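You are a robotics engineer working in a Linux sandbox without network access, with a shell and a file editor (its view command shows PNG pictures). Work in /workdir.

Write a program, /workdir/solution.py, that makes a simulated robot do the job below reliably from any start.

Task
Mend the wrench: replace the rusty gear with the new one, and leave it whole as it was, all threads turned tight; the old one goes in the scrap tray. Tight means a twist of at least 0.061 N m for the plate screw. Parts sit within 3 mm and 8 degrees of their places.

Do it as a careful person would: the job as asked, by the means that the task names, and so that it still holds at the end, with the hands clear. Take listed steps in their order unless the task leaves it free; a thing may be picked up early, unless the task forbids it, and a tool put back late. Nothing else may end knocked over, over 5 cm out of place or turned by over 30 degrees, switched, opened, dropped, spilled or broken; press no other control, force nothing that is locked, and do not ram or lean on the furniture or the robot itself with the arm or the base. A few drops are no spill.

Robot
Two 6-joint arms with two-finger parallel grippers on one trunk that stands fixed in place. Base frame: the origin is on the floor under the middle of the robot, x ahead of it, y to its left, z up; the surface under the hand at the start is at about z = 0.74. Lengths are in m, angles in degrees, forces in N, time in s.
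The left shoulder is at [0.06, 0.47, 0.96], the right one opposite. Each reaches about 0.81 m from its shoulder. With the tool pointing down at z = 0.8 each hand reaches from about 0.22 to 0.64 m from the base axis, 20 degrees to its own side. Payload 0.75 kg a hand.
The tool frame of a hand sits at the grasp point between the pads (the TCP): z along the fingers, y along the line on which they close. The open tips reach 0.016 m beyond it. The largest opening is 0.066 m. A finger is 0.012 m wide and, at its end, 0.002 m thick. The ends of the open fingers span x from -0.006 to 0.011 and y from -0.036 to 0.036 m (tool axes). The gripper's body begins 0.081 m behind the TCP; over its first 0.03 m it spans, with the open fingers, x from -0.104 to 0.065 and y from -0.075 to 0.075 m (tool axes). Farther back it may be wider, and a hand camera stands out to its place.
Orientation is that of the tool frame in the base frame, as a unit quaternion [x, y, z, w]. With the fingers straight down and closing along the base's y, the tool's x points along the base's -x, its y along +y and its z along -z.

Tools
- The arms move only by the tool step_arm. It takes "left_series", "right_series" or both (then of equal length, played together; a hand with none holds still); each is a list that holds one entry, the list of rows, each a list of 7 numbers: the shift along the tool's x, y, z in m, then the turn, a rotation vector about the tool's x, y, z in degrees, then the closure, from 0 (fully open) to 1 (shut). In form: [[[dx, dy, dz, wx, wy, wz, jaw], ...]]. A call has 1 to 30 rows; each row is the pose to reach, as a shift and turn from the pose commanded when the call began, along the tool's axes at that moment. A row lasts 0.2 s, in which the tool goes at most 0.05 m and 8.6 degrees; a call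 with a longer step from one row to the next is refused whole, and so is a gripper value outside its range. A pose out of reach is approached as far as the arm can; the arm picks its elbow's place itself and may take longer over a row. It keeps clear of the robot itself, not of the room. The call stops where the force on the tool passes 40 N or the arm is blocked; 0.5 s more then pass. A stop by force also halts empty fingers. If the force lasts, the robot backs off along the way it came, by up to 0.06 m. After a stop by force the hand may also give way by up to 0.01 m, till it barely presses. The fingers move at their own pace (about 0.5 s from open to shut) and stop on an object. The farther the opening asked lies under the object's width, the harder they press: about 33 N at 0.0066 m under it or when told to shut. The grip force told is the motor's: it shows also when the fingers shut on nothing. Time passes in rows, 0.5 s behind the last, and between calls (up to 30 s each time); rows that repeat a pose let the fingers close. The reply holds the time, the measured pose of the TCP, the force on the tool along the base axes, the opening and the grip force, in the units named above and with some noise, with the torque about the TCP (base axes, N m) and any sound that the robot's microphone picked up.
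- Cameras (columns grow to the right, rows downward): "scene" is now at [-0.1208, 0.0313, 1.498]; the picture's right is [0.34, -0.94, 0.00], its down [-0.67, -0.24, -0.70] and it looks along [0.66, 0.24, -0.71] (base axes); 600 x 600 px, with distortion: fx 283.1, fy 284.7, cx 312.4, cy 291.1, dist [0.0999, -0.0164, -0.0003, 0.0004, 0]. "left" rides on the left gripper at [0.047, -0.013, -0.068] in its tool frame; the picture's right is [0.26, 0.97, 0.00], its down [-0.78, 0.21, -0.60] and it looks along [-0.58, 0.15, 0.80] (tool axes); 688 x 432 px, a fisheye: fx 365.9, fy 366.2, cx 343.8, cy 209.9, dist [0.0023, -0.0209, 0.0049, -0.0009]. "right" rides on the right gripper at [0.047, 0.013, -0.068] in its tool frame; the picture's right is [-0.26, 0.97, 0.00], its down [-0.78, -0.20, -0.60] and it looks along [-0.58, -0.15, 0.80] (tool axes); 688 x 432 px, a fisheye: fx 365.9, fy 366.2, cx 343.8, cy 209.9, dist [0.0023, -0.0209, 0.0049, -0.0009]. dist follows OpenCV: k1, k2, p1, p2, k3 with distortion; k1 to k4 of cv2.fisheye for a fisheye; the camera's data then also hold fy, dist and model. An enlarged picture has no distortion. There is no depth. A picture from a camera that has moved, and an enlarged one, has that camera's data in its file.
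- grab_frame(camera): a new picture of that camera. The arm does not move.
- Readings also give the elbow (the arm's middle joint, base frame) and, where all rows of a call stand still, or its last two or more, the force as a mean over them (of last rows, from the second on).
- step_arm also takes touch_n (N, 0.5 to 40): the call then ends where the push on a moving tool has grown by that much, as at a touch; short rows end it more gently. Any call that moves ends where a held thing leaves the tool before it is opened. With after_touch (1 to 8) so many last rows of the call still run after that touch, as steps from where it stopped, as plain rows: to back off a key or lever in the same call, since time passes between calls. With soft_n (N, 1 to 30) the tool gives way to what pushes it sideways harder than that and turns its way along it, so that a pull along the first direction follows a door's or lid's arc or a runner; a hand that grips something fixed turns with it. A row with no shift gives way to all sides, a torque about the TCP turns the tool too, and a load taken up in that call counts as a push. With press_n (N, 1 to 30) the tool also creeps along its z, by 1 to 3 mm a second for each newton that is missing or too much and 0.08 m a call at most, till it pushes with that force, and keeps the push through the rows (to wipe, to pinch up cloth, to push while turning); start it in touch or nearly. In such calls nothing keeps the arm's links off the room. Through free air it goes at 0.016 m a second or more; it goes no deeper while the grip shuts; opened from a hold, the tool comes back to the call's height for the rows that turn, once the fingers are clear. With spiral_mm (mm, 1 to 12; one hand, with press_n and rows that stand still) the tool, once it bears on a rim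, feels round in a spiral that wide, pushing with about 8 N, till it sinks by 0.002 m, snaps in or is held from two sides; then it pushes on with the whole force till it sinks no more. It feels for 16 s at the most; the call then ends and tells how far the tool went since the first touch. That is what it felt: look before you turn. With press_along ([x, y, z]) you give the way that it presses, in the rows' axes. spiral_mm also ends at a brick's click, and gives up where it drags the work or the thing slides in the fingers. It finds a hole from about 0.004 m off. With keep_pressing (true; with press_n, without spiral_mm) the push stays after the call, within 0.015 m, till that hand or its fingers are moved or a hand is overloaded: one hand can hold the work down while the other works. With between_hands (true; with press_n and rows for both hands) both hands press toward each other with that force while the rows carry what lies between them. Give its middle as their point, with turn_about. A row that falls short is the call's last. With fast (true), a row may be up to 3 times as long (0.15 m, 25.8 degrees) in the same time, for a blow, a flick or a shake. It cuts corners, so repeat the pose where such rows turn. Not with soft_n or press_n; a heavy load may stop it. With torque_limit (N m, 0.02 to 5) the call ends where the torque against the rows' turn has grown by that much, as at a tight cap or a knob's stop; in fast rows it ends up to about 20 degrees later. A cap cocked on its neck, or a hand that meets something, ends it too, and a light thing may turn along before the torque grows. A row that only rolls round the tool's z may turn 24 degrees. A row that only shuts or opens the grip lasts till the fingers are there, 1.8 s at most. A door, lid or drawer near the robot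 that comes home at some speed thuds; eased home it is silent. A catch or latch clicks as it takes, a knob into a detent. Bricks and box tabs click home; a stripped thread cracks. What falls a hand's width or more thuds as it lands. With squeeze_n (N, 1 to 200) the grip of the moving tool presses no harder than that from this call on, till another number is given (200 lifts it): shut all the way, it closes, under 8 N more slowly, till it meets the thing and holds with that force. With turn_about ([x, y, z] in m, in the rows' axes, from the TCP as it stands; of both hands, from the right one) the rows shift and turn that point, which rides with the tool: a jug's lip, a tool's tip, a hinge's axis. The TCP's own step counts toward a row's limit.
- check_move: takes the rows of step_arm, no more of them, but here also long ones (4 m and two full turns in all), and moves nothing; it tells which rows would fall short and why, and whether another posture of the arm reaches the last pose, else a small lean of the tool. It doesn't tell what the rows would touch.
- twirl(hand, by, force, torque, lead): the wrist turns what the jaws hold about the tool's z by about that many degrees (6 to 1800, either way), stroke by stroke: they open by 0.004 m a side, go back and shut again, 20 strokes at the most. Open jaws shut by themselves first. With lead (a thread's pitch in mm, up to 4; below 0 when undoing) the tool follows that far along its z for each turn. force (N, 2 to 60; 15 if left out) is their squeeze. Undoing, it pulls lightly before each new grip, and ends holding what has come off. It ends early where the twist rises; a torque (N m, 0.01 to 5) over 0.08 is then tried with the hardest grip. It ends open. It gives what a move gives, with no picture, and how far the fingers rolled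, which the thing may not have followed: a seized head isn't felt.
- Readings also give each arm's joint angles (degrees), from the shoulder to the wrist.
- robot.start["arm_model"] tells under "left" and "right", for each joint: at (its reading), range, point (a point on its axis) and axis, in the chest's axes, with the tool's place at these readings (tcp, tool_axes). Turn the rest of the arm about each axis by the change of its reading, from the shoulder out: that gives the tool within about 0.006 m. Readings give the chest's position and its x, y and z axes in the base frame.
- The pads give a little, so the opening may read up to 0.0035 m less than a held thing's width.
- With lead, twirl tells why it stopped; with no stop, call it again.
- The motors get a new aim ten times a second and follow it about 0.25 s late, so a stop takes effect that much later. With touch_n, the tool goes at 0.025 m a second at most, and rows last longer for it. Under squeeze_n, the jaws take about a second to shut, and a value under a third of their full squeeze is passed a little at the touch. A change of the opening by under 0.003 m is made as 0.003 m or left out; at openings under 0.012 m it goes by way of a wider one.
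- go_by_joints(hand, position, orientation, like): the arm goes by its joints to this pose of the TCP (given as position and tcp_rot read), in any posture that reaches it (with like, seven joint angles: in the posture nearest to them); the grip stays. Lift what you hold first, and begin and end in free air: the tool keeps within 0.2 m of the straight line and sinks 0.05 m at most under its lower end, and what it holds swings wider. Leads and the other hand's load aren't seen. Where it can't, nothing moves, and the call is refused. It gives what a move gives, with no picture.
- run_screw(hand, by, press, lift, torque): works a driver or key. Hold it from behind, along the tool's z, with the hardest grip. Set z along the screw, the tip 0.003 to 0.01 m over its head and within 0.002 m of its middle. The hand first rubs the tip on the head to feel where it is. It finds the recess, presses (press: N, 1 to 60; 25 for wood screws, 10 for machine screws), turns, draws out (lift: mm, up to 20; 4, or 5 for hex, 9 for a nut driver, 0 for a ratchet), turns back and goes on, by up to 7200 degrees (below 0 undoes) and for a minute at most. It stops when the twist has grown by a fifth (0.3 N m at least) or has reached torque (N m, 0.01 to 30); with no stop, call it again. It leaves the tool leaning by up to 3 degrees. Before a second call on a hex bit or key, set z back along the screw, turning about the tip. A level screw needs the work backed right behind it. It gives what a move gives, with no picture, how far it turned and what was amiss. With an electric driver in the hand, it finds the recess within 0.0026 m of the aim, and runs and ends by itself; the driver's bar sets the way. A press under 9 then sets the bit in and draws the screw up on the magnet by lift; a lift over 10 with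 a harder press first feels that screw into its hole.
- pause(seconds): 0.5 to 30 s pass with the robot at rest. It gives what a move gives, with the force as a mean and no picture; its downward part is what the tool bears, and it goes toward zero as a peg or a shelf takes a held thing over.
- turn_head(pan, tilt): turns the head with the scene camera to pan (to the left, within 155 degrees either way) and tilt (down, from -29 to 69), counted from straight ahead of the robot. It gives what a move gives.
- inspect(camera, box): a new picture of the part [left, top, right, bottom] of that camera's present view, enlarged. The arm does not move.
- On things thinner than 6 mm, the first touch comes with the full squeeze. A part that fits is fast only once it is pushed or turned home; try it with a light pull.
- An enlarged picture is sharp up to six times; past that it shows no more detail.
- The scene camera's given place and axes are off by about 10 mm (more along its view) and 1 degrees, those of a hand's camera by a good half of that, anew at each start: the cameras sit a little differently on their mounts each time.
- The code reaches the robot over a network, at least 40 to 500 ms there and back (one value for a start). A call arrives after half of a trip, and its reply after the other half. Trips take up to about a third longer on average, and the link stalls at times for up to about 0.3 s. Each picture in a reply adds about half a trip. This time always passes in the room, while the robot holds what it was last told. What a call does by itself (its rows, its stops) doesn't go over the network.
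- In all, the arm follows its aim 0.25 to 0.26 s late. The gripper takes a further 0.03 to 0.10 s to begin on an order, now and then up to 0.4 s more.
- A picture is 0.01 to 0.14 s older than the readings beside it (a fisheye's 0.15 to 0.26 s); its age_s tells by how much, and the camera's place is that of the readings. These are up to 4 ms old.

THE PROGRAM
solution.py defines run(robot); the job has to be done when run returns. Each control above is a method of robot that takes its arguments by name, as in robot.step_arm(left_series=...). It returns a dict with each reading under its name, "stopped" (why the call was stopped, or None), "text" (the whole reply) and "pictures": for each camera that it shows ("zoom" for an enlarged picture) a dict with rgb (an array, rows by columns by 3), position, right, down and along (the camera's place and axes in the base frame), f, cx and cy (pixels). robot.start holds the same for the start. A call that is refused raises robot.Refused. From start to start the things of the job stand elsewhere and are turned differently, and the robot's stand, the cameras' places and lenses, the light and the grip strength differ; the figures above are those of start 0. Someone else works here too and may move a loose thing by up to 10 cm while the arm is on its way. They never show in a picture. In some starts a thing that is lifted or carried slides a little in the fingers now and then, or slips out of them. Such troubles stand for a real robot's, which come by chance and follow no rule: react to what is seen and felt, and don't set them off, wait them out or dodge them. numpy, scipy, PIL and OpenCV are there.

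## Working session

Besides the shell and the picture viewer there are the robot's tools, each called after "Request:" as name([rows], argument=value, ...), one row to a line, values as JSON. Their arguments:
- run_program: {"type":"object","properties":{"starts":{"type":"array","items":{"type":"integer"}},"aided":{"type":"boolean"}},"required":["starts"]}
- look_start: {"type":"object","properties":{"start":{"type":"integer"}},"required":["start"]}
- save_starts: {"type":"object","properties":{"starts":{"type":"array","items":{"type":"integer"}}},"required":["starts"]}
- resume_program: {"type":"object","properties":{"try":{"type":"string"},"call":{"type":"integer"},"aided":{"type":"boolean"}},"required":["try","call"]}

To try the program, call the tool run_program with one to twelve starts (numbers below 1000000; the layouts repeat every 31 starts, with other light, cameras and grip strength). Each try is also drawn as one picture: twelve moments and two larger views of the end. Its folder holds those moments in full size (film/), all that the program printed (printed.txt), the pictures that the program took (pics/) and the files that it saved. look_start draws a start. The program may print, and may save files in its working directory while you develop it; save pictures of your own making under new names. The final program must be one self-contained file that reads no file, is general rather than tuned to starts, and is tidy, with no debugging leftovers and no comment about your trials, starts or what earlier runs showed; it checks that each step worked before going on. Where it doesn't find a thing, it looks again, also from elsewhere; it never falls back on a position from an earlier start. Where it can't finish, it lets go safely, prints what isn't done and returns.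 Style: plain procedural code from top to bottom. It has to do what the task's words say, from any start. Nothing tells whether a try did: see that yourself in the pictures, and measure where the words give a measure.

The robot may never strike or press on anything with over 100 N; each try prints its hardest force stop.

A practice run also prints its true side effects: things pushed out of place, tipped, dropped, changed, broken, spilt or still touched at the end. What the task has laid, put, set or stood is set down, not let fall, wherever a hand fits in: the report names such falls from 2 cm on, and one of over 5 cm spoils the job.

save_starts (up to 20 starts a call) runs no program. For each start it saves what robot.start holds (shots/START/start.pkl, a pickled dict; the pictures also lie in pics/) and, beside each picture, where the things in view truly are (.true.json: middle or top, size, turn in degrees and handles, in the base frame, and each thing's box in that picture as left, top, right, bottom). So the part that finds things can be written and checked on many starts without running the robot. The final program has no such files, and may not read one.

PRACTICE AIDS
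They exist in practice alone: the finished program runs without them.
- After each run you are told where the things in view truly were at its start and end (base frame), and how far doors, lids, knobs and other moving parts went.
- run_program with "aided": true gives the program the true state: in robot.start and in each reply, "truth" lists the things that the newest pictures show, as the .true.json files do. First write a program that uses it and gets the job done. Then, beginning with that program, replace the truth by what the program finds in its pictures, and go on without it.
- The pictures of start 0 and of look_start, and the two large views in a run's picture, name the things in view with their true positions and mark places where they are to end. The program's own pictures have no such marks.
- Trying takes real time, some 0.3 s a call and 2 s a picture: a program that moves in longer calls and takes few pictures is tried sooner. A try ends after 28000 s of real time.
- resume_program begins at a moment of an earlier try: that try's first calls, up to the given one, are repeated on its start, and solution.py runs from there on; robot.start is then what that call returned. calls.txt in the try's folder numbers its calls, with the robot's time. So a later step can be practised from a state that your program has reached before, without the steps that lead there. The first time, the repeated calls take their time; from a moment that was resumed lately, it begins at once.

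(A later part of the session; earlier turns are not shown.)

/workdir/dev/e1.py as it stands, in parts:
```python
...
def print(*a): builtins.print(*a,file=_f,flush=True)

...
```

```bash
cd /workdir && cat src/g_eye.py src/h_job.py dev/devkit.py dev/mk.py dev/lib.py dev/mont.py
```

```text
# ---------------------------------------------------------------- looking

def enlarged(name, picture, camera, point, radius):
    """An enlarged picture of what lies within the radius round a point."""
    seen = carry(inverse(camera), point)
    size = np.array(picture["rgb"].shape[1::-1])
    half = np.clip(picture["f"] * radius / np.linalg.norm(seen), size[0] / 12, size[1] / 2 - 1)
    middle = np.clip(project(picture, seen), half, size - half)
    return cell.robot.inspect(camera=name, box=[int(v) for v in (*(middle - half), *(middle + half))])["pictures"]["zoom"]


def from_above(picture, camera, points):
    """The colours that the picture shows at a grid of points."""
    pixels = project(picture, carry(inverse(camera), points)).astype(np.float32)
    return cv2.remap(cv2.GaussianBlur(picture["rgb"], (0, 0), 0.8), pixels, None, cv2.INTER_LINEAR).astype(float) + 3


def grid(x0, x1, y0, y1, z, pitch):
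    return np.stack(np.broadcast_arrays(np.arange(x0, x1, pitch)[:, None], np.arange(y0, y1, pitch), z), -1)


def is_mat(colours):
    red, green, blue = np.moveaxis(colours, -1, 0)
    return (blue > 1.3 * red) & (green > 1.1 * red) & (blue > 40)


def is_red(colours):
    red, green, blue = np.moveaxis(colours, -1, 0)
    return (red > 2.2 * green) & (green < 1.35 * blue) & (red > 60)


def blobs(mask, least=1):
    """The mask's connected parts, largest first."""
    count, labels, stats, _ = cv2.connectedComponentsWithStats(mask.astype(np.uint8))
    return [labels == i for i in sorted(range(1, count), key=lambda i: -stats[i, 4]) if stats[i, 4] >= least]


def finger_things():
    return {f"finger {side}": {"shape": shape, "pose": frame([0, side * opening() / 2, 0]), "doubt": spread(0, 0)}
            for side, shape in FINGERS.items()}


def known_things(doubts):
    return {name: {"shape": cell.shapes[name], "pose": pose, "doubt": doubts.get(name, spread(0, 0))}
            for name, pose in cell.poses.items()}


def share_matched(result, names):
    return sum(result[n]["matched"] for n in names) / max(sum(result[n]["shown"] for n in names), 1)


def find_board():
    """Find the board in the scene camera; returns its rough pose in the base frame, or None."""
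    picture = cell.robot.grab_frame(camera="scene")["pictures"]["scene"]
    camera = told_camera(picture)
    points = grid(0.1, 0.9, -0.7, 0.7, 0.75, 3 * MM)
    for mat in blobs(is_mat(from_above(picture, camera, points)), 8000)[:2]:
        middle, sides, angle = cv2.minAreaRect(points[mat][:, :2].astype(np.float32))
        yaw = (angle + 90 * (sides[0] > sides[1]) + 90) % 180 - 90
        close = enlarged("scene", picture, camera, [*middle, 0.75], 0.4)
        for half_turn in (0, 180):
            board = frame([*middle, 0.75]) @ yawed(yaw + half_turn) @ frame([*-MAT_EDGE.mean(0), 0])
            result = fit([close], inverse(board) @ camera, spread(12, 0.8), known_things({}))
            if share_matched(result, ["board"]) > 0.6:
                return camera @ inverse(result["camera"]["pose"])
    return None


def look_at_fingers():
    picture = cell.robot.grab_frame(camera="left")["pictures"]["left"]
    camera, slopes = camera_model(None)
    things = finger_things()
    result = fit([picture], camera, slopes @ cell.error_doubt @ slopes.T + spread(1, 0.3), things)
    note("fingers", [picture], result, things)
    if share_matched(result, things) > 0.6:
        calibrate(None, result["camera"])
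        return True
    return False


def look(point=None, radius=0.05, **doubts):
    """Fit the known things to the hand camera's view, enlarged round a point; doubts frees their poses."""
    pictures = [cell.robot.grab_frame(camera="left")["pictures"]["left"]]
    angles = angles_for(cell.arms["left"], told_camera(pictures[0]) @ inverse(cell.mount), read_angles())
    camera, slopes = camera_model(angles)
    if point is not None:
        pictures.append(enlarged("left", pictures[0], camera, point, radius))
    things = known_things(doubts)
    things.update({name: {**thing, "shape": [piece([], p["corners"]) for p in thing["shape"]]}
                   for name, thing in finger_things().items()})
    to_camera = inverse(mount_pose())
    axes = np.kron(np.eye(2), to_camera[:3, :3])
    for name in ["finger -1", "finger 1", *cell.held]:
        thing = things[name]
        thing.update(pose=to_camera @ thing["pose"], doubt=axes @ thing["doubt"] @ axes.T, rides=True)
    result = fit(pictures, camera, slopes @ cell.error_doubt @ slopes.T + spread(0.6, 0.2), things)
    note("look", pictures, result, things, camera)
    if result["board"]["matched"] > 100 and share_matched(result, ["board"]) > 0.6:
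        calibrate(angles, result["camera"])
    for name in cell.held:
        result[name]["pose"] = inverse(to_camera) @ result[name]["pose"]
    return result


# ---------------------------------------------------------------- the job

def wake(robot):
    cell.robot, cell.reading = robot, robot.start
    cell.arms = {hand: arm_of(robot.start, hand) for hand in ("left", "right")}
    cell.command = {hand: read_pose(hand) for hand in cell.arms}
    cell.jaw = {hand: 0.0 for hand in cell.arms}
    cell.mount = inverse(read_pose()) @ told_camera(robot.start["pictures"]["left"])
    cell.errors, cell.error_doubt, cell.sightings = 0 * ERROR_SIZES, np.diag(ERROR_SIZES ** 2), []
    cell.shapes = {"board": BOARD, "body": BODY, "plate": PLATE, "lever": LEVER, "rusty": gear(RUST)}
    cell.poses = {"board": frame(), "body": frame(), "plate": frame(UP * BODY_TOP),
                  "lever": frame(STEM + UP * PLATE_TOP), "rusty": frame(UP * 6 * MM)}
    cell.held = []


def survey():
    for hand, side in (("right", -1), ("left", 1)):
        send(hand, [upright([0.27, 0.42 * side, 1.0], 0)])
    order("turn_head", pan=0, tilt=52)
    board = find_board()
    if board is None:
        raise Unfinished("the work board was not found")
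    cell.board = frame(board[:3, 3], turn(UP * turn_vector(board)[2]))
    glide(upright([0, 0.02, 0.17], 0), width=0.05, hold=1)
    look_at_fingers()
    look()
    for place, yaw in (([0.01, 0.0, 0.11], 0), ([0, 0.0, 0.11], -80), ([-0.01, 0.02, 0.14], -160), ([0, 0.06, 0.15], -80), ([0, -0.02, 0.10], 90)):
        glide(upright(place, yaw), width=0.066, hold=1)
        look([0, -0.015, 0.02], 0.07)


# ================================================================ development only
import pickle, builtins, time, os
np.set_printoptions(precision=2, suppress=True, linewidth=220)
_f = open('log.txt', 'w')
U6 = np.repeat([MM, DEG], 3)
DEV = SimpleNamespace(calls=0, n=0, verbose=True, truth=None, keep=True)
def log(*a): builtins.print('[%d]' % DEV.calls, *a, file=_f, flush=True)
def p6(T, ref=None): return (gap(T, frame() if ref is None else ref) / U6).round(2)
def t6(T):
    P = T @ DOWN; yaw = np.arctan2(P[1, 0], P[0, 0]) / DEG
    return np.r_[p6(P @ yawed(-yaw))[:5], round(yaw, 1)]
def _dots(im, uv, col, r=.8):
    for u in uv:
        if np.all(np.abs(u) < 5000): cv2.circle(im, (int(u[0]*16), int(u[1]*16)), int(r*16), col, -1, cv2.LINE_AA, 4)
def overlay(pic, cam, things, res):
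    im = (255*(pic['rgb']/255.)**.7).astype(np.uint8)
    poses = {n: cam @ res[n]['pose'] if t.get('rides') else res[n]['pose'] for n, t in things.items()}
    bl = [(t['shape'], poses[n]) for n, t in things.items()]
    for n, t in things.items():
        s = samples_in_view(pic, cam, t['shape'], poses[n], bl)
        if len(s['points']):
            o, st = edge_candidates(pic['rgb'].astype(np.float32), s['pixels'], s['normals'], s['look'], 5)
            ok = (st*np.exp(-.5*o**2)).max(1) > .2
            _dots(im, s['pixels'][ok], (0, 255, 0)); _dots(im, s['pixels'][~ok], (255, 0, 255))
    return im
def note(tag, pictures, result, things, prior=None):
    cam = result['camera']['pose']
    log(tag, 'cam', p6(cam, prior) if prior is not None else p6(cam), {n: '%d/%d' % (r['matched'], r['shown']) for n, r in result.items() if r['shown']})
    for n, t in things.items():
        if t['doubt'].any():
            P = mount_pose() @ result[n]['pose'] if t.get('rides') else result[n]['pose']
            log('    ', n, 'in hand' if t.get('rides') else 'at', p6(DOWN @ P if t.get('rides') else P), 'sd', np.sqrt(np.diag(result[n]['doubt'])) / U6, 'surprise %.1f' % result[n]['surprise'])
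    if DEV.keep:
        for i, p in enumerate(pictures):
            cv2.imwrite('ov_%04d_%d.jpg' % (DEV.calls, i), overlay(p, cam, things, result)[..., ::-1], [1, 90])
        pickle.dump(dict(pictures=pictures, result=result, mount=mount_pose(), width=opening(),
                     things={n: {k: v for k, v in t.items() if k != 'shape'} for n, t in things.items()}, prior=prior), open('fit_%04d.pkl' % DEV.calls, 'wb'))
class Spy:
    def __init__(self, robot): self.r = robot; self.start = robot.start; self.Refused = robot.Refused
    def __getattr__(self, name):
        def f(**kw):
            r = getattr(self.r, name)(**kw); DEV.calls += 1
            if r.get('truth'): DEV.truth = r['truth']
            extra = [l for l in r['text'].split('\n') if l and not l.startswith(('t:', 'left_', 'right_', 'chest', 'head pan', 'left joints allow', 'right joints allow'))]
            if 'left_position' in r and (r['stopped'] or extra): log(name, 'STOP' if r['stopped'] else '', r['stopped'], extra)
            return r
        return f
def state(tag=''):
    r = cell.reading; q = read_angles()
    log(tag, 't', r['t'], 'tool', t6(tool_pose()), 'lag', (angles_for(cell.arms['left'], cell.command['left'], q) - q) / DEG, 'F', r.get('left_mean force', r['left_contact_force']), 'T', r['left_wrist_torque'], 'w', r['left_width'], r['left_finger_force'])
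def checkpoint(name):
    d = {k: v for k, v in vars(cell).items() if k not in ('robot', 'reading', 'shapes')}
    d['reading'] = {k: v for k, v in cell.reading.items() if k != 'pictures'}
    pickle.dump((DEV.calls, d), open('cp_%s.pkl' % name, 'wb')); log('CHECKPOINT', name)
def restore(robot, blob):
    import base64, zlib
    DEV.calls, d = pickle.loads(zlib.decompress(base64.b64decode(blob))); vars(cell).update(d); cell.robot = robot; cell.shapes = dict(SHAPES); cell.wrist_lag = getattr(cell, 'wrist_lag', WRIST_LAG.mean(0))
def truth(names=None, cam='scene'):
    r = cell.robot.grab_frame(camera=cam); T = r.get('truth')
    if isinstance(T, dict): T = T.get('things', T)
    for t in T or []:
        if 'centre' in t and (names is None or any(n in t['name'] for n in names)): log('   truth', t['name'], t['centre'], t['yaw'], t['tilt'], t['foot_top_z'])
def snap(point=None, radius=.03):
    p = cell.robot.grab_frame(camera='left')['pictures']['left']
    if point is not None: enlarged('left', p, camera_model(read_angles())[0], point, radius)
import sys,glob,base64,zlib
# usage: mk.py experiment.py [checkpoint.pkl]
src=''.join(open(f).read() for f in sorted(glob.glob('/workdir/src/*.py')))
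src+=open('/workdir/dev/devkit.py').read()
if len(sys.argv)>2:
    import pickle; b=open(sys.argv[2],'rb').read(); print('resume at call',pickle.loads(b)[0])
    src+='BLOB = %r\n'%base64.b64encode(zlib.compress(b)).decode()
src+=open(sys.argv[1]).read()
open('/workdir/solution.py','w').write(src); compile(src,'s','exec')
import sys,pickle,json,time,glob
for f in sorted(glob.glob('/workdir/src/*.py')): exec(compile(open(f).read(),f,'exec'))
import os; os.chdir('/tmp'); exec(open('/workdir/dev/devkit.py').read()); os.chdir('/workdir')
sys.path.insert(0,'/workdir/dev')
from geo import save,tile,dots,loadpic
np.set_printoptions(precision=2, suppress=True, linewidth=200)
def log(*a): print(*a)
def loadfit(run,n): return pickle.load(open(glob.glob(f'/workdir/runs/{run}*/fit_{n:04d}.pkl')[0],'rb'))
def rect(pic,cam,pose,z,x0,x1,y0,y1,res=.1,step=5):
    P=grid(x0*MM,x1*MM,y0*MM,y1*MM,z*MM,res*MM)
    uv=project(pic,carry(inverse(cam)@pose,P)).astype(np.float32)
    im=cv2.remap((255*(pic['rgb']/255.)**.6).astype(np.uint8),uv,None,cv2.INTER_CUBIC)
    for x in range(int(np.ceil(x0/step))*step,int(x1),step):
        for y in range(int(np.ceil(y0/step))*step,int(y1),step):
            dots(im,[np.array([(y-y0)/res,(x-x0)/res])],(255,255,0) if x==0 or y%25==0 else (0,255,0),1)
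    return im
import sys
from PIL import Image, ImageDraw
# usage: mont.py cols size files...
cols=int(sys.argv[1]); sz=int(sys.argv[2]); fs=sys.argv[3:]
ims=[Image.open(f).convert('RGB') for f in fs]
ims=[im.resize((sz,int(sz*im.size[1]/im.size[0])),Image.LANCZOS) for im in ims]
h=max(im.size[1] for im in ims)
W=Image.new('RGB',(cols*sz,h*((len(ims)+cols-1)//cols)))
for i,(im,f) in enumerate(zip(ims,fs)):
    ImageDraw.Draw(im).text((3,3),f.split('/')[-1][:-4],fill=(255,255,0))
    W.paste(im,((i%cols)*sz,(i//cols)*h))
W.save('/workdir/pics/m.png')
```

```bash
cd /workdir && for i in 1 2 3 4 5 6 7 8; do echo "#### x$i"; cat dev/x$i.py; done; ls runs/015_start3 runs/015_start3/pics runs/015_start3/film; cat runs/015_start3/printed.txt | tail -30
```

```text
#### x1
def run(robot):
    wake(Spy(robot))
    t=time.time()
    survey()
    log('errors', cell.errors[:12]/DEG, cell.errors[12:18]/U6, p6(board_pose()), time.time()-t)
    for w in (.04,.02):
        glide(upright([0.08, -0.06, 0.08], 90), width=w, hold=2); look_at_fingers()
    log('errors', cell.errors[:12]/DEG, cell.errors[12:18]/U6, p6(board_pose()))
    g=upright(STEM+[0,0,.08],90)
    glide(g,width=.04); state('glide'); log(trim(g)); state('trim')
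    look([0,-.025,.035],.05, lever=spread(1,3), plate=spread(1,1), rusty=spread(1,2))
    checkpoint('cal')
#### x2
def run(robot):
    restore(Spy(robot), BLOB)
    cell.shapes = {"board": BOARD, "body": BODY, "plate": PLATE, "lever": LEVER, "rusty": gear(RUST)}
    at=lambda z: upright(STEM+[0,.002,z*MM],90)
    for z in (66,58,51):
        glide(at(z),pace=.004,width=.026); state('down')
    for i in range(3):
        shift(.7*gap(at(51),tool_pose())); state('trim')
    snap(STEM+[0,0,.04])
    set_jaws(0,hold=2); state('shut')
    snap(STEM+[0,0,.04])
    for i in range(14):
        shift(np.r_[0,0,.005,0,0,0],hold=2); state('up')
        if tool_pose()[2,3]>.075: break
    snap(STEM+[0,0,.04]); truth(['lever','body','plate'],'left')
    checkpoint('pull')
#### x3
def run(robot):
    restore(Spy(robot), BLOB)
    cell.shapes = {"board": BOARD, "body": BODY, "plate": PLATE, "lever": LEVER, "rusty": gear(RUST)}
    glide(upright(STEM+[0,0,.10],90)); state()
    glide(upright([0,.10,.10],0)); state()
    glide(upright([0,.10,.03],0)); state()
    for i in range(8):
        shift(np.r_[0,0,-.003,0,0,0],hold=2); state('down')
        if cell.reading['left_mean force'][2]>5: break
    set_jaws(.03); state('open')
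    glide(upright([0,.10,.10],0)); state()
    del cell.poses['lever']
    for yaw in (0,-70,90):
        glide(upright(STEM+[0,0,.08],yaw),width=.05); state()
        look(STEM+[0,0,.035],.03, plate=spread(1,1), body=spread([1,1,0],[0,0,.3]), rusty=spread(1,2))
    at=lambda z: upright(SCREWS[0]+[0,.001,z*MM],90)
    for z in (66,58,52):
        glide(at(z),pace=.004,width=.02); state('down')
    trim(at(49.5),.7*MM,.7*MM,5); state('trim')
    snap(SCREWS[0]+[0,0,.035])
    checkpoint('screw')
    for i in range(2):
        order('twirl',hand='left',by=-120,force=30,lead=-0.8); state('twirl')
        snap(SCREWS[0]+[0,0,.035]); truth(['screw'],'left')
    checkpoint('tw')
#### x4
def run(robot):
    restore(Spy(robot), BLOB)
    state()
    shift(np.r_[0,-.002,.003,0,0,0]); state()
    set_jaws(0,hold=2); state('shut')
    snap(SCREWS[0]+[0,0,.035])
    roll(90,.015,hold=2); state('back')
    set_jaws(0,hold=2); state('shut')
    snap(SCREWS[0]+[0,0,.035])
    for d in (.5,.5,.5,.5,.5,.5,1,1,2,3,10,20,70):
        roll(-d,0,hold=2); state('undo %.1f'%d)
    snap(SCREWS[0]+[0,0,.035]); truth(['screw'],'left')
    for i in range(3):
        roll(320,.015,hold=2); state('back')
        roll(-320,0,hold=2); state('undo')
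        snap(SCREWS[0]+[0,0,.035]); truth(['screw'],'left')
    checkpoint('tw')
#### x5
def run(robot):
    restore(Spy(robot), BLOB)
    state()
    for i in range(3):
        set_jaws(0)
        roll(320,0,hold=2); state('do')
        set_jaws(.015); shift(np.r_[0,0,-.001,0,0,0])
        roll(-320,.015,hold=2); state('back'); truth(['screw'],'left')
    set_jaws(0)
    for i in range(16):
        roll(10,0,hold=2); state('do')
        if i%2: truth(['screw'],'left')
    roll(160,0,hold=2); state('do'); truth(['screw'],'left')
    snap(SCREWS[0]+[0,0,.035])
    for i in range(6):
        roll(-4,0,hold=2); state('undo')
    truth(['screw'],'left')
    roll(-296,0,hold=2); state('undo'); truth(['screw'],'left')
    for i in range(13):
        set_jaws(.015)
        roll(320,.015); state('back'); set_jaws(0)
        roll(-320,0); state('undo')
        truth(['screw'],'left')
    snap(SCREWS[0]+[0,0,.035])
    set_jaws(.02)
    snap(SCREWS[0]+[0,0,.035])
    checkpoint('tw')
#### x6
def run(robot):
    restore(Spy(robot), BLOB)
    glide(upright([.0,.09,.06],0)); state()
    arm=cell.arms['left']; q0=read_angles(); c0=angles_for(arm,cell.command['left'],q0); D=[]
    for j,st,n in ((0,.1,10),(1,.2,12),(2,.2,10),(3,.1,10),(4,.1,10)):
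        for k in list(range(1,n+1))+list(range(n-1,-n//2-1,-1))+list(range(-n//2+1,1)):
            c=c0.copy(); c[j]+=k*st*DEG; P=forward(arm,c)[0]
            send('left',[P@yawed(2),P],hold=1)
            D.append((j,k*st,(c-q0)/DEG,(read_angles()-q0)/DEG,cell.reading['left_contact_force'],cell.reading['left_wrist_torque']))
            log(j,'%.1f'%(k*st),*D[-1][2:])
#### x7
def run(robot):
    restore(Spy(robot), BLOB)
    lift(upright(SCREWS[0]+[0,0,.072],110),8*MM)
    glide(upright(SCREWS[1]+[0,0,.075],110)); state()
    roll(320,.016)
    lower(upright(SCREWS[1]+[0,0,.049],-210))
    for i in range(10):
        set_jaws(0); roll(-320,0); state('undo')
        if i<9: set_jaws(.015); roll(320,.015)
    set_jaws(.018)
    lift(upright(SCREWS[1]+[0,0,.072],110),8*MM)
    glide(upright([0,-.04,.10],90)); glide(upright([0,0,.09],90),width=.046)
    r=look([0,-.015,.035],.05, plate=spread([1,1,0],[0,0,.3]), body=spread([1,1,0],[0,0,.3]))
    c=r['plate']['pose'][:3,3]*[1,1,0]
    lower(upright(c+[0,0,.0495],90))
    set_jaws(0,hold=2); state('shut'); snap([0,-.015,.035],.05)
    checkpoint('plate')
    lift(upright(c+[0,0,.1],90)); snap([0,-.015,.08],.05); truth(None,'left')
    travel(upright([0,.13,.06],90)); state()
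    for b in ([180,200,330,350],): cell.robot.inspect(camera='scene',box=b)
    lower(upright([0,.13,.0],90)); snap([0,.115,.01],.05)
    set_jaws(.046); state('open'); truth(['plate'],'left')
    del cell.poses['plate']
    for yaw in (-60,0,90):
        travel(upright([0,-.01,.09],yaw),.05); look([0,-.02,.03],.05,body=spread([1,1,0],[0,0,.3]),rusty=spread([1,1,0],[0,0,10]))
    checkpoint('open')
    lower(upright([0,0,.061],90)); set_jaws(0,hold=2); state('shut')
    lift(upright([0,0,.1],90)); snap([0,0,.08],.04)
    travel(upright([.075,.215,.1],90)); lower(upright([.075,.215,.04],90)); set_jaws(.04); state('open'); snap([.075,.215,.03],.06)
    del cell.poses['rusty']
    for yaw in (-150,-60,0,90):
        travel(upright([0,-.01,.08],yaw),.066); look([0,-.02,.02],.05,body=spread([1,1,0],[0,0,.3]))
    checkpoint('empty')
#### x8
def run(robot):
    restore(Spy(robot), BLOB)
    c=np.array([-.0005,.0005,0])
    lift(upright(c+[0,0,.09],90))
    travel(upright([.083,.05,.04],90)); state()
    lower(upright([.083,.05,.019],90),force=5); snap([.083,.03,.01],.05)
    set_jaws(.046); state('open'); truth(['plate'],'left')
    cell.poses['plate']=frame([.083,.05,0])
    lift(upright([.083,.05,.05],90),8*MM); look([.083,.03,.01],.055,plate=spread([2,2,0],[0,0,2]))
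    travel(upright([0,0,.085],90),.04)
    lower(upright(c+[0,0,.061],90)); set_jaws(0,hold=2); state('shut')
    lift(upright(c+[0,0,.09],90))
    travel(upright([.075,.215,.075],90)); lower(upright([.075,.215,.056],90),force=5); set_jaws(.04); state('open')
    del cell.poses['rusty']
    g=np.array([.324-.415,.042-.088,0]); cell.poses['gear']=frame(g)@yawed(42)
    for yaw,z in ((-48,.12),(-48,.085),(42,.085)):
        travel(upright(g+[0,0,z],yaw),.05); r=look(g+[0,0,.03],.04,gear=spread([2,2,0],[0,0,3]))
    lower(upright(g+[0,0,.054],42)); set_jaws(0,hold=2); state('shut')
    cell.poses['gear']=inverse(tool_pose())@cell.poses['gear']; cell.held=['gear']; log(p6(DOWN@cell.poses['gear']))
    look(g+[0,0,.03],.04,gear=spread([1,1,1],[1,2,2]))
    lift(upright(g+[0,0,.07],42))
    look(g+[0,0,.045],.04,gear=spread([1,1,1],[1,2,2]))
    travel(upright(c+[0,0,.095],90)); state()
    look(c+[0,0,.07],.04,gear=spread([1,1,1],[1,2,2]),body=spread([1,1,0],[0,0,.3]))
    checkpoint('hover')
    off=(upright([0,0,0],90)@cell.poses['gear'])[:3,3]*[0,1,0]
    lower(upright(c-off+[0,0,.084],90)); lower(upright(c-off+[0,0,.078],90),force=4,pace=2*MM); lower(upright(c-off+[0,0,.057],90),force=5)
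    snap(c+[0,0,.04],.04); truth(['gear'],'left')
    checkpoint('in')
runs/015_start3:
calls.txt
cp_hover.pkl
cp_in.pkl
film
film.png
fit_0357.pkl
fit_0388.pkl
fit_0393.pkl
fit_0398.pkl
fit_0405.pkl
fit_0412.pkl
fit_0417.pkl
log.txt
ov_0357_0.jpg
ov_0357_1.jpg
ov_0388_0.jpg
ov_0388_1.jpg
ov_0393_0.jpg
ov_0393_1.jpg
ov_0398_0.jpg
ov_0398_1.jpg
ov_0405_0.jpg
ov_0405_1.jpg
ov_0412_0.jpg
ov_0412_1.jpg
ov_0417_0.jpg
ov_0417_1.jpg
pics
printed.txt
solution.py

runs/015_start3/film:
00_434s.png
01_458s.png
02_486s.png
03_512s.png
04_540s.png
05_569s.png
06_569s.png
07_600s.png
08_633s.png
09_667s.png
10_704s.png
11_723s.png

runs/015_start3/pics:
385_zoom.json
385_zoom.png
404_left.json
404_left.png
405_zoom.json
405_zoom.png
407_left.json
407_left.png
413_left.json
413_left.png
414_zoom.json
414_zoom.png
446_left.json
446_left.png
447_zoom.json
447_zoom.png
451_left.json
451_left.png
452_zoom.json
452_zoom.png
456_left.json
456_left.png
457_zoom.json
457_zoom.png
463_left.json
463_left.png
464_zoom.json
464_zoom.png
470_left.json
470_left.png
471_zoom.json
471_zoom.png
476_left.json
476_left.png
477_zoom.json
477_zoom.png
488_left.json
488_left.png
489_zoom.json
489_zoom.png
490_left.json
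490_left.png
```

View /workdir/start0/pics/000_scene.png

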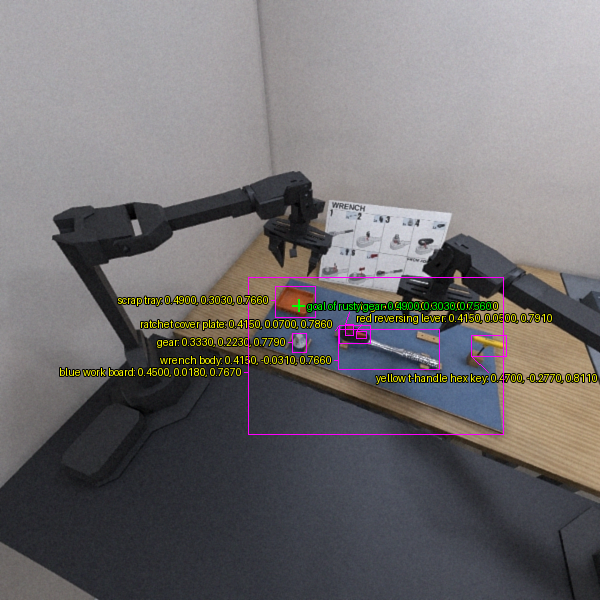

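```bash
cd /workdir && cat shots/3/pics/*scene*.true.json | python3 -c "
import json,sys
d=json.load(sys.stdin)
print(type(d), list(d)[:10] if isinstance(d,dict) else '')
for t in (d['things'] if isinstance(d,dict) and 'things' in d else d): print(t)
"; cat runs/015_start3/log.txt | cut -c1-230 | tail -120
```

```text
<class 'dict'> ['time_s', 'things']
{'name': 'gear', 'centre': [0.324, 0.042, 0.779], 'size': [0.043, 0.043, 0.055], 'yaw': 132.0, 'tilt': 0, 'foot_top_z': [0.752, 0.807], 'box': [353, 289, 367, 305]}
{'name': 'ratchet cover plate', 'centre': [0.415, 0.07, 0.786], 'size': [0.096, 0.06, 0.012], 'yaw': -90.0, 'tilt': 0, 'foot_top_z': [0.78, 0.792], 'box': [349, 264, 375, 280]}
{'name': 'plate screw', 'centre': [0.403, 0.038, 0.78], 'size': [0.008, 0.008, 0.017], 'yaw': -90.0, 'tilt': 0, 'foot_top_z': [0.772, 0.789]}
{'name': 'plate screw', 'centre': [0.427, 0.038, 0.78], 'size': [0.008, 0.008, 0.017], 'yaw': -90.0, 'tilt': 0, 'foot_top_z': [0.772, 0.789]}
{'name': 'red reversing lever', 'centre': [0.415, 0.05, 0.791], 'size': [0.032, 0.014, 0.013], 'yaw': -90.0, 'tilt': 0, 'foot_top_z': [0.784, 0.797], 'box': [363, 269, 373, 276]}
{'name': 'rusty gear', 'centre': [0.415, 0.088, 0.785], 'size': [0.043, 0.043, 0.055], 'yaw': -90.0, 'tilt': 0, 'foot_top_z': [0.758, 0.813], 'box': [354, 263, 362, 272]}
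{'name': 'scrap tray', 'top': [0.49, 0.303, 0.756], 'size': [0.1, 0.086], 'yaw': -90.0}
{'name': 'wrench body', 'centre': [0.415, -0.031, 0.766], 'size': [0.302, 0.064, 0.028], 'yaw': -90.0, 'tilt': 0, 'foot_top_z': [0.752, 0.78], 'box': [347, 265, 436, 304]}
{'name': 'blue work board', 'centre': [0.45, 0.018, 0.767], 'size': [0.72, 0.32, 0.054], 'yaw': -90.0, 'tilt': 0, 'foot_top_z': [0.74, 0.794], 'box': [270, 217, 491, 358]}
{'name': 'yellow t-handle hex key', 'centre': [0.47, -0.277, 0.811], 'size': [0.076, 0.015, 0.111], 'yaw': -90.0, 'tilt': 0, 'foot_top_z': [0.756, 0.867], 'box': [470, 276, 501, 294]}
{'name': 'scrap tray', 'centre': [0.49, 0.303, 0.766], 'size': [0.115, 0.1, 0.028], 'yaw': -90.0, 'tilt': 0, 'foot_top_z': [0.752, 0.78], 'box': [293, 226, 329, 255]}
{'name': 'wrench leaflet', 'centre': [0.747, -0.021, 0.873], 'size': [0.42, 0.193, 0.265], 'yaw': -84.0, 'tilt': 0, 'foot_top_z': [0.74, 1.005], 'box': [352, 140, 509, 258]}
[330] lift t 585.2 tool [-1.1   1.8  48.36  0.44  0.17 89.8 ] lag [ 0.38 -1.83  0.64  0.45 -0.44  0.23] F [1.55, -0.61, -4.76] T [-0.07, -0.18, -0.08] w 0.0342 29.9
[331] lift t 586.7 tool [-0.54  0.65 51.9   0.08 -0.05 89.8 ] lag [ 0.36 -2.    0.65  0.41 -0.4   0.29] F [5.54, -5.21, -5.54] T [-0.04, -0.08, -0.07] w 0.0342 30.2
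[332] lift t 588.2 tool [-1.14  1.5  55.72  0.21  0.08 89.8 ] lag [ 0.37 -2.09  0.58  0.42 -0.6   0.36] F [3.99, -4.07, -6.76] T [0.0, -0.12, -0.05] w 0.0342 30.2
[333] lift t 589.7 tool [-0.25  0.04 62.78 -0.25 -0.43 90.  ] lag [ 0.3  -1.82  0.49  0.53 -0.4   0.13] F [6.0, -5.16, -6.07] T [0.11, 0.1, -0.07] w 0.0342 30.0
[334] lift t 591.1 tool [-0.1   0.06 67.9  -0.42 -0.55 90.  ] lag [ 0.3  -1.71  0.3   0.42 -0.07  0.21] F [7.35, -7.02, -5.78] T [-0.09, -0.03, -0.04] w 0.0342 30.3
[335] lift t 592.6 tool [-1.14  0.98 71.38 -0.17 -0.36 90.  ] lag [ 0.26 -1.77  0.1   0.51 -0.22  0.16] F [3.36, -3.08, -6.68] T [-0.07, -0.05, -0.03] w 0.0342 29.8
[336] lift t 594.1 tool [-1.44  0.85 74.93 -0.25 -0.29 90.  ] lag [ 0.24 -1.85 -0.05  0.37 -0.26  0.18] F [1.19, -1.39, -7.42] T [-0.03, -0.14, -0.05] w 0.0342 30.0
[337] lift t 595.5 tool [-0.57  0.33 79.95 -0.3  -0.51 90.  ] lag [ 0.19 -1.9   0.04  0.49 -0.38  0.1 ] F [0.38, 0.05, -6.61] T [-0.09, -0.05, -0.07] w 0.0342 29.8
[338] lift t 597.0 tool [-0.9   0.8  84.8  -0.34 -0.5  90.  ] lag [ 0.19 -1.78 -0.2   0.44 -0.15  0.12] F [1.3, -0.11, -6.56] T [-0.1, -0.03, -0.05] w 0.0342 30.3
[339] lift t 598.5 tool [-0.15 -0.05 90.53 -0.4  -0.55 90.  ] lag [ 0.16 -1.89  0.14  0.48 -0.53  0.08] F [0.76, 0.13, -6.39] T [-0.06, -0.06, -0.05] w 0.0342 29.7
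[342]  t 602.9 tool [85.01 50.26 37.84 -0.01  0.05 90.4 ] lag [ 0.35 -0.37  1.53  0.15 -1.   -0.04] F [1.9, -0.3, 1.0] T [0.02, 0.09, -0.08] w 0.0342 29.6
[343] lower t 604.4 tool [80.07 51.89 25.48  0.46  1.09 90.4 ] lag [ 0.33 -0.32  0.96  0.32 -0.55 -0.29] F [-0.8, 0.81, 1.25] T [0.0, -0.1, 0.02] w 0.0342 30.1
[344] lower t 605.8 tool [80.8  50.69 21.46  0.32  0.75 90.2 ] lag [ 0.28 -0.4   0.99  0.27 -1.09 -0.3 ] F [-4.5, 3.6, 1.19] T [0.06, 0.1, 0.0] w 0.0342 29.9
[345] lower t 607.3 tool [83.18 49.4  20.74 -0.07  0.07 90.2 ] lag [ 0.28 -0.13  1.02  0.2  -0.73 -0.3 ] F [-0.73, 1.06, 2.42] T [0.08, 0.11, 0.1] w 0.0342 30.0
[346] lower t 608.7 tool [83.37 49.31 20.46 -0.13 -0.   90.2 ] lag [ 0.28  0.02  1.01  0.17 -0.63 -0.36] F [3.91, -2.89, 5.61] T [0.04, 0.15, 0.1] w 0.0342 29.7
[349] open t 611.6 tool [84.25 48.75 20.36 -0.28 -0.26 90.2 ] lag [ 0.28  0.    1.02  0.21 -0.33 -0.37] F [6.9, -5.28, 0.06] T [0.03, 0.1, 0.03] w 0.0462 0.0
[350]    truth ratchet cover plate [0.498, 0.118, 0.758] -90.0 0 [0.752, 0.764]
[350]    truth plate screw [0.482, 0.087, 0.759] 23.0 40 [0.75, 0.769]
[350]    truth plate screw [0.507, 0.088, 0.759] -126.0 42 [0.75, 0.769]
[351] lift t 613.6 tool [81.72 50.5  25.17  0.16  0.41 90.1 ] lag [ 0.28 -1.6   0.97  0.13 -0.59 -0.23] F [9.86, -7.34, -4.23] T [0.04, 0.12, 0.09] w 0.0462 0.0
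[352] lift t 615.1 tool [81.16 51.   29.77  0.25  0.59 90.1 ] lag [ 0.3  -1.98  1.01  0.07 -0.9  -0.22] F [3.6, -2.56, -4.67] T [0.11, 0.08, 0.11] w 0.0462 0.1
[353] lift t 616.6 tool [83.23 49.25 40.35 -0.27 -0.18 89.9 ] lag [ 0.28 -1.71  1.    0.1  -0.7  -0.12] F [6.49, -4.84, -4.75] T [0.08, 0.06, 0.05] w 0.0462 0.0
[354] lift t 618.1 tool [82.81 49.46 47.08 -0.29 -0.17 89.8 ] lag [ 0.28 -1.8   0.92  0.01 -0.42  0.  ] F [8.56, -6.81, -4.44] T [-0.02, -0.1, 0.07] w 0.0462 0.1
[355] lift t 619.5 tool [81.67 50.55 53.08 -0.08  0.07 89.8 ] lag [ 0.28 -1.93  0.78 -0.02 -0.68  0.08] F [3.74, -2.54, -4.46] T [-0.07, -0.14, 0.05] w 0.0462 0.0
[357] look cam [-0.32 -0.48 -0.13  0.06 -0.04  0.12] {'board': '146/188', 'body': '73/81', 'plate': '234/244', 'rusty': '10/37'}
[357]      plate at [82.97 48.48  0.    0.    0.    0.26] sd [0.13 0.18 0.   0.   0.   0.21] surprise 0.8
[361] lower t 626.9 tool [-0.37  1.1  70.19  0.43  0.28 89.8 ] lag [-0.25 -0.01  0.63  0.21 -0.41  0.09] F [-2.52, 2.05, 2.22] T [0.08, 0.08, 0.1] w 0.0402 0.0
[362] lower t 628.3 tool [ 0.13  0.62 65.78  0.41  0.26 89.8 ] lag [-0.24 -0.11  0.86  0.34 -0.61  0.06] F [-2.68, 1.64, 2.2] T [0.11, 0.1, 0.09] w 0.0402 0.0
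[363] lower t 629.8 tool [ 0.37  0.38 63.77  0.36  0.21 89.8 ] lag [-0.23 -0.1   1.05  0.39 -0.6   0.1 ] F [-0.6, -0.04, 2.39] T [-0.05, -0.05, -0.1] w 0.0402 0.0
[364] lower t 631.3 tool [-0.01  0.77 61.65  0.36  0.21 89.8 ] lag [-0.22  0.    0.99  0.44 -0.45  0.14] F [0.46, -1.48, 2.92] T [0.07, 0.12, -0.07] w 0.0402 0.1
[365] lower t 632.7 tool [ 0.02  0.93 60.74  0.38  0.23 89.8 ] lag [-0.2  -0.1   1.12  0.48 -0.62  0.19] F [0.64, -1.34, 3.01] T [0.08, 0.09, -0.06] w 0.0402 0.1
[366] shut t 634.4 tool [ 0.01  0.85 60.64  0.38  0.22 89.8 ] lag [-0.2  -0.11  1.13  0.48 -0.61  0.19] F [1.37, -1.86, 3.7] T [0.02, 0.08, -0.03] w 0.0186 30.0
[367] lift t 635.9 tool [-0.94  1.08 60.58  0.45  0.43 89.8 ] lag [-0.21 -1.88  1.18  0.43 -0.4   0.24] F [8.72, -9.88, -4.35] T [-0.1, -0.21, -0.05] w 0.0186 30.5
[368] lift t 637.3 tool [-0.96  1.55 61.67  0.14  0.17 90.1 ] lag [-0.16 -2.02  0.64  0.39  0.17  0.11] F [11.39, -13.22, -7.92] T [-0.1, -0.05, -0.1] w 0.0186 29.5
[369] lift t 638.8 tool [-1.21  1.56 64.58 -0.03  0.12 90.1 ] lag [-0.14 -2.13  0.4   0.37 -0.19  0.03] F [7.66, -8.4, -8.23] T [-0.1, -0.15, -0.04] w 0.0186 29.9
[370] lift t 640.2 tool [-0.43  1.38 69.3  -0.23 -0.16 90.1 ] lag [-0.09 -2.08  0.25  0.45 -0.22 -0.01] F [6.11, -6.4, -8.14] T [-0.09, -0.04, 0.01] w 0.0186 29.3
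[371] lift t 641.7 tool [-1.01  1.94 72.03 -0.11 -0.04 90.1 ] lag [-0.06 -2.24  0.08  0.51 -0.27 -0.07] F [1.97, -2.6, -9.29] T [-0.16, -0.16, -0.02] w 0.0186 29.7
[372] lift t 643.2 tool [-1.25  1.58 76.64 -0.28 -0.12 90.1 ] lag [-0.05 -2.16 -0.15  0.48 -0.32 -0.1 ] F [2.31, -2.8, -8.6] T [-0.04, -0.16, 0.04] w 0.0186 30.2
[373] lift t 644.7 tool [-0.57  0.48 82.29 -0.59 -0.14 90.3 ] lag [ 0.02 -2.18  0.02  0.23 -0.52 -0.12] F [0.25, -0.79, -8.98] T [-0.05, -0.12, 0.02] w 0.0186 29.8
[374] lift t 646.2 tool [-1.44  1.24 85.77 -0.44 -0.05 90.2 ] lag [ 0.03 -2.19 -0.27  0.29 -0.23 -0.22] F [0.62, -1.43, -8.76] T [-0.03, -0.1, 0.03] w 0.0186 29.8
[375] lift t 647.6 tool [ 0.17  0.37 91.01 -0.68 -0.48 90.2 ] lag [ 0.07 -2.19 -0.23  0.37 -0.2  -0.26] F [0.94, -0.53, -9.23] T [-0.1, -0.02, -0.03] w 0.0186 29.7
[379] lower t 654.2 tool [ 74.   214.57  63.43   0.07   0.49  89.9 ] lag [ 0.31 -0.24  0.79  0.11 -0.64  0.14] F [0.94, 0.6, -0.06] T [0.13, 0.09, -0.07] w 0.0186 29.4
[380] lower t 655.6 tool [ 74.24 214.28  60.58   0.06   0.48  89.9 ] lag [ 0.28 -0.21  0.93 -0.09 -0.85  0.29] F [1.18, 0.11, 0.21] T [0.08, 0.1, -0.08] w 0.0186 30.2
[381] lower t 657.1 tool [ 74.07 214.39  58.81   0.06   0.41  89.9 ] lag [ 0.25 -0.05  0.91 -0.17 -0.85  0.36] F [2.23, -0.45, 2.85] T [0.15, 0.11, 0.01] w 0.0186 29.7
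[382] lower t 658.6 tool [ 74.47 214.1   58.41  -0.05   0.23  89.9 ] lag [ 0.23  0.23  0.94 -0.29 -0.97  0.44] F [3.52, -1.43, 8.7] T [0.27, 0.15, -0.03] w 0.0186 30.4
[383] open t 661.0 tool [ 74.53 214.07  58.5   -0.04   0.14  89.8 ] lag [ 0.21  0.27  0.88 -0.23 -0.87  0.49] F [-0.49, 0.27, 0.92] T [-0.01, 0.16, 0.03] w 0.0396 0.1
[388] look cam [0.6  0.02 0.62 0.03 0.04 0.03] {'board': '194/204', 'body': '90/94', 'plate': '38/47', 'gear': '115/142'}
[388]      gear at [-90.68 -46.22   0.     0.     0.    42.64] sd [0.13 0.25 0.   0.   0.   0.54] surprise 0.3
[393] look cam [ 0.22 -0.15  0.31  0.11 -0.01  0.09] {'board': '174/184', 'body': '73/74', 'plate': '28/37', 'gear': '103/149'}
[393]      gear at [-91.24 -46.17   0.     0.     0.    43.05] sd [0.16 0.26 0.   0.   0.   0.56] surprise 0.4
[398] look cam [ 0.34 -0.2   0.39  0.06  0.07  0.08] {'board': '117/145', 'body': '72/72', 'plate': '21/31', 'gear': '102/147'}
[398]      gear at [-90.86 -46.27   0.     0.     0.    43.27] sd [0.13 0.23 0.   0.   0.   0.62] surprise 0.4
[399] lower t 684.2 tool [-90.33 -46.12  72.36   0.05  -0.28  42.6 ] lag [-0.23  0.32  0.47  0.44 -0.02 -0.53] F [0.31, -1.68, 3.03] T [0.07, 0.12, 0.13] w 0.0495 0.0
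[400] lower t 685.6 tool [-90.21 -46.34  62.25   0.06  -0.3   42.5 ] lag [-0.25  0.32  0.27  0.51  0.07 -0.68] F [0.24, -1.62, 2.78] T [0.05, 0.09, 0.07] w 0.0495 0.1
[401] lower t 687.1 tool [-89.8  -46.32  57.94   0.16  -0.3   42.1 ] lag [-0.25  0.24  0.37  0.63 -0.17 -0.49] F [-0.64, -0.01, 3.4] T [0.06, 0.06, 0.17] w 0.0495 0.0
[402] lower t 688.5 tool [-90.41 -45.35  53.01   0.48   0.08  41.9 ] lag [-0.21 -0.04  0.5   0.57 -0.35 -0.23] F [-3.02, 3.94, 2.44] T [-0.08, -0.11, 0.07] w 0.0495 0.0
[403] shut t 690.2 tool [-90.3  -45.57  53.1    0.38   0.07  41.9 ] lag [-0.19 -0.02  0.48  0.52 -0.26 -0.21] F [0.17, -0.81, 2.79] T [0.13, 0.04, -0.07] w 0.0186 30.1
[403] [ -0.99  -0.16 -53.1   -0.33   0.2    0.07]
[405] look cam [ 0.13  0.03 -0.17  0.01  0.02 -0.03] {'board': '92/103', 'body': '10/10', 'gear': '97/128'}
[405]      gear in hand [ -1.16  -0.29 -53.9   -0.89   0.46   0.83] sd [0.14 0.33 0.36 0.54 0.46 0.5 ] surprise 1.1
[406] lift t 693.0 tool [-91.13 -44.63  53.41   0.61   0.26  41.8 ] lag [-0.19 -1.84  0.5   0.64 -0.24 -0.14] F [5.55, -10.46, -5.94] T [0.0, -0.01, 0.07] w 0.0186 30.6
[407] lift t 694.5 tool [-91.63 -43.97  55.41   0.74   0.38  41.8 ] lag [-0.17 -2.21  0.55  0.64 -0.66 -0.07] F [4.31, -7.7, -8.63] T [-0.09, -0.07, -0.08] w 0.0186 30.5
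[408] lift t 695.9 tool [-90.51 -45.74  61.36  -0.13  -0.19  41.9 ] lag [-0.17 -1.96  0.27  0.72 -0.07 -0.19] F [7.31, -11.76, -7.44] T [0.13, -0.01, -0.07] w 0.0186 30.4
[409] lift t 697.4 tool [-91.13 -45.03  64.77  -0.05  -0.1   41.9 ] lag [-0.16 -2.04  0.08  0.72 -0.17 -0.17] F [4.23, -7.64, -8.16] T [-0.05, -0.11, -0.03] w 0.0186 30.1
[410] lift t 698.8 tool [-90.93 -45.6   70.08  -0.32  -0.22  42.  ] lag [-0.15 -1.94 -0.03  0.7  -0.2  -0.2 ] F [2.7, -4.62, -8.75] T [0.07, 0.01, -0.09] w 0.0186 30.0
[412] look cam [ 0.18 -0.24  0.29  0.04  0.06 -0.02] {'board': '79/97', 'body': '25/26', 'gear': '89/124'}
[412]      gear in hand [ -1.17  -0.23 -53.85  -0.81   0.41   0.8 ] sd [0.15 0.36 0.41 0.58 0.46 0.51] surprise 1.0
[415]  t 704.9 tool [-0.24  2.65 90.46  0.35 -0.08 90.2 ] lag [ 0.44 -0.    0.3   0.31 -0.3   0.  ] F [1.5, 0.4, -0.3] T [0.02, 0.06, -0.04] w 0.0186 30.1
[417] look cam [ 0.   -0.11 -0.12  0.02 -0.1  -0.  ] {'board': '198/199', 'body': '211/216', 'plate': '120/150', 'gear': '88/107'}
[417]      body at [-0.47  0.23  0.    0.    0.    0.03] sd [0.1  0.12 0.   0.   0.   0.15] surprise 0.5
[417]      gear in hand [ -1.82  -0.1  -51.76   1.02  -1.14  -0.28] sd [0.14 0.45 0.38 0.69 0.41 0.54] surprise 2.2
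[417] CHECKPOINT hover
[418] lower t 708.0 tool [-1.85  1.28 84.46  0.36  0.29 90.2 ] lag [ 0.31 -0.31  0.31  0.55 -0.31 -0.47] F [-2.24, 2.97, -0.75] T [0.12, 0.02, 0.08] w 0.0186 29.8
[419] lower t 709.4 tool [-1.65  1.05 81.18  0.36  0.34 90.1 ] lag [ 0.27 -0.37  0.42  0.3  -0.55 -0.27] F [-3.88, 3.84, -0.84] T [0.16, 0.04, 0.05] w 0.0186 30.4
[420] lower t 710.9 tool [-0.79  0.02 80.19  0.08  0.09 90.  ] lag [ 0.22 -0.25  0.54  0.25 -0.31 -0.22] F [-0.22, 0.14, -0.11] T [0.11, 0.04, 0.07] w 0.0186 30.4
[421] lower t 712.3 tool [-1.18  0.4  78.67  0.07  0.06 90.  ] lag [ 0.16 -0.11  0.37  0.18 -0.07 -0.17] F [0.84, -0.9, 0.28] T [0.15, 0.02, 0.06] w 0.0186 30.0
[422] lower t 713.8 tool [-1.22  0.46 77.34  0.15  0.15 89.9 ] lag [ 0.12 -0.26  0.51  0.08 -0.32 -0.08] F [-0.31, 0.12, 0.03] T [0.11, -0.02, 0.1] w 0.0186 29.6
[423] lower t 715.3 tool [-0.9   1.35 68.29  0.32 -0.04 89.8 ] lag [ 0.06  0.06  0.15  0.3   0.06 -0.04] F [0.77, -1.46, -0.07] T [0.06, 0.05, -0.04] w 0.0186 29.8
[424] lower t 716.8 tool [-0.87  1.33 61.5   0.46  0.09 89.8 ] lag [ 0.01 -0.13  0.26  0.3  -0.25  0.01] F [-1.48, 1.27, -0.16] T [0.06, 0.08, -0.08] w 0.0186 30.1
[425] lower t 718.2 tool [-0.66  1.33 59.5   0.5   0.07 89.8 ] lag [-0.04 -0.1   0.41  0.36 -0.47  0.04] F [-0.34, 0.71, 0.14] T [0.02, 0.1, -0.05] w 0.0186 29.9
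[426] lower t 719.6 tool [-0.49  1.14 59.5   0.42  0.05 89.8 ] lag [-0.08  0.08  0.59  0.33 -0.63  0.1 ] F [1.42, -1.02, 4.6] T [0.07, 0.31, -0.04] w 0.0186 30.2
[427] lower t 721.1 tool [-0.34  1.12 59.39  0.44 -0.05 89.8 ] lag [-0.15  0.27  0.72  0.47 -0.63  0.1 ] F [-1.16, 1.4, 6.85] T [-0.18, 0.05, -0.16] w 0.0186 29.6
[430]    truth gear [0.414, 0.089, 0.786] -180.0 0 [0.758, 0.813]
[430]    truth rusty gear [0.488, 0.301, 0.783] -90.0 0 [0.756, 0.811]
[430] CHECKPOINT in
```

```bash
cd /workdir && ls pics runs/003_start0/pics runs/004_start0/pics | head -120; ls runs/014_start3/pics runs/013_start3/pics | head -60; tail -20 runs/015_start3/calls.txt | cut -c1-200
```

```text
pics:
l004.png
l006.png
l007.png
l008.png
m.png
m2.png

runs/003_start0/pics:
000_left.json
000_left.png
000_right.json
000_right.png
000_scene.json
000_scene.png
005_scene.json
005_scene.png
006_zoom.json
006_zoom.png
007_zoom.json
007_zoom.png
008_zoom.json
008_zoom.png
011_right.json
011_right.png
014_right.json
014_right.png
015_zoom.json
015_zoom.png
017_right.json
017_right.png
019_zoom.json
019_zoom.png
021_right.json
021_right.png
022_zoom.json
022_zoom.png

runs/004_start0/pics:
000_left.json
000_left.png
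000_right.json
000_right.png
000_scene.json
000_scene.png
003_left.json
003_left.png
004_zoom.json
004_zoom.png
006_zoom.json
006_zoom.png
007_zoom.json
007_zoom.png
008_zoom.json
008_zoom.png
010_left.json
010_left.png
011_zoom.json
011_zoom.png
014_left.json
014_left.png
015_zoom.json
015_zoom.png
017_left.json
017_left.png
018_zoom.json
018_zoom.png
021_left.json
021_left.png
022_zoom.json
022_zoom.png
024_left.json
024_left.png
025_zoom.json
025_zoom.png
028_left.json
028_left.png
029_zoom.json
029_zoom.png
031_left.json
031_left.png
032_zoom.json
032_zoom.png
035_left.json
035_left.png
036_zoom.json
036_zoom.png
038_left.json
038_left.png
039_zoom.json
039_zoom.png
042_left.json
042_left.png
043_zoom.json
043_zoom.png
045_left.json
045_left.png
046_zoom.json
046_zoom.png
048_left.json
048_left.png
049_zoom.json
049_zoom.png
052_left.json
052_left.png
053_zoom.json
053_zoom.png
054_zoom.json
054_zoom.png
runs/013_start3/pics:
053_zoom.json
053_zoom.png

runs/014_start3/pics:
308_zoom.json
308_zoom.png
372_left.json
372_left.png
373_zoom.json
373_zoom.png
382_left.json
382_left.png
383_zoom.json
383_zoom.png
400_left.json
400_left.png
401_zoom.json
401_zoom.png
402_left.json
402_left.png
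406_zoom.json
406_zoom.png
410_left.json
410_left.png
411_zoom.json
411_zoom.png
413_left.json
413_left.png
418_left.json
418_left.png
419_zoom.json
419_zoom.png
423_left.json
423_left.png
424_zoom.json
424_zoom.png
428_left.json
428_left.png
429_zoom.json
429_zoom.png
450_left.json
450_left.png
451_zoom.json
451_zoom.png
460_left.json
460_left.png
461_zoom.json
461_zoom.png
466_left.json
466_left.png
467_zoom.json
467_zoom.png
471_left.json
471_left.png
472_zoom.json
472_zoom.png
476_left.json
476_left.png
477_zoom.json
411 699.1 s grab_frame
412 699.7 s inspect
413 701.6 s step_arm
414 703.8 s step_arm
415 704.9 s step_arm
416 705.2 s grab_frame
417 705.8 s inspect
418 708.0 s step_arm
419 709.4 s step_arm
420 710.9 s step_arm
421 712.3 s step_arm
422 713.8 s step_arm
423 715.3 s step_arm
424 716.8 s step_arm
425 718.2 s step_arm
426 719.6 s step_arm
427 721.1 s step_arm
428 721.5 s grab_frame
429 722.0 s inspect
430 722.5 s grab_frame
```

```bash
cd /workdir && python3 dev/mont.py 3 520 runs/015_start3/pics/{404_left,405_zoom,414_zoom,476_left,477_zoom,489_zoom}.png
```

```text
(no output)
```

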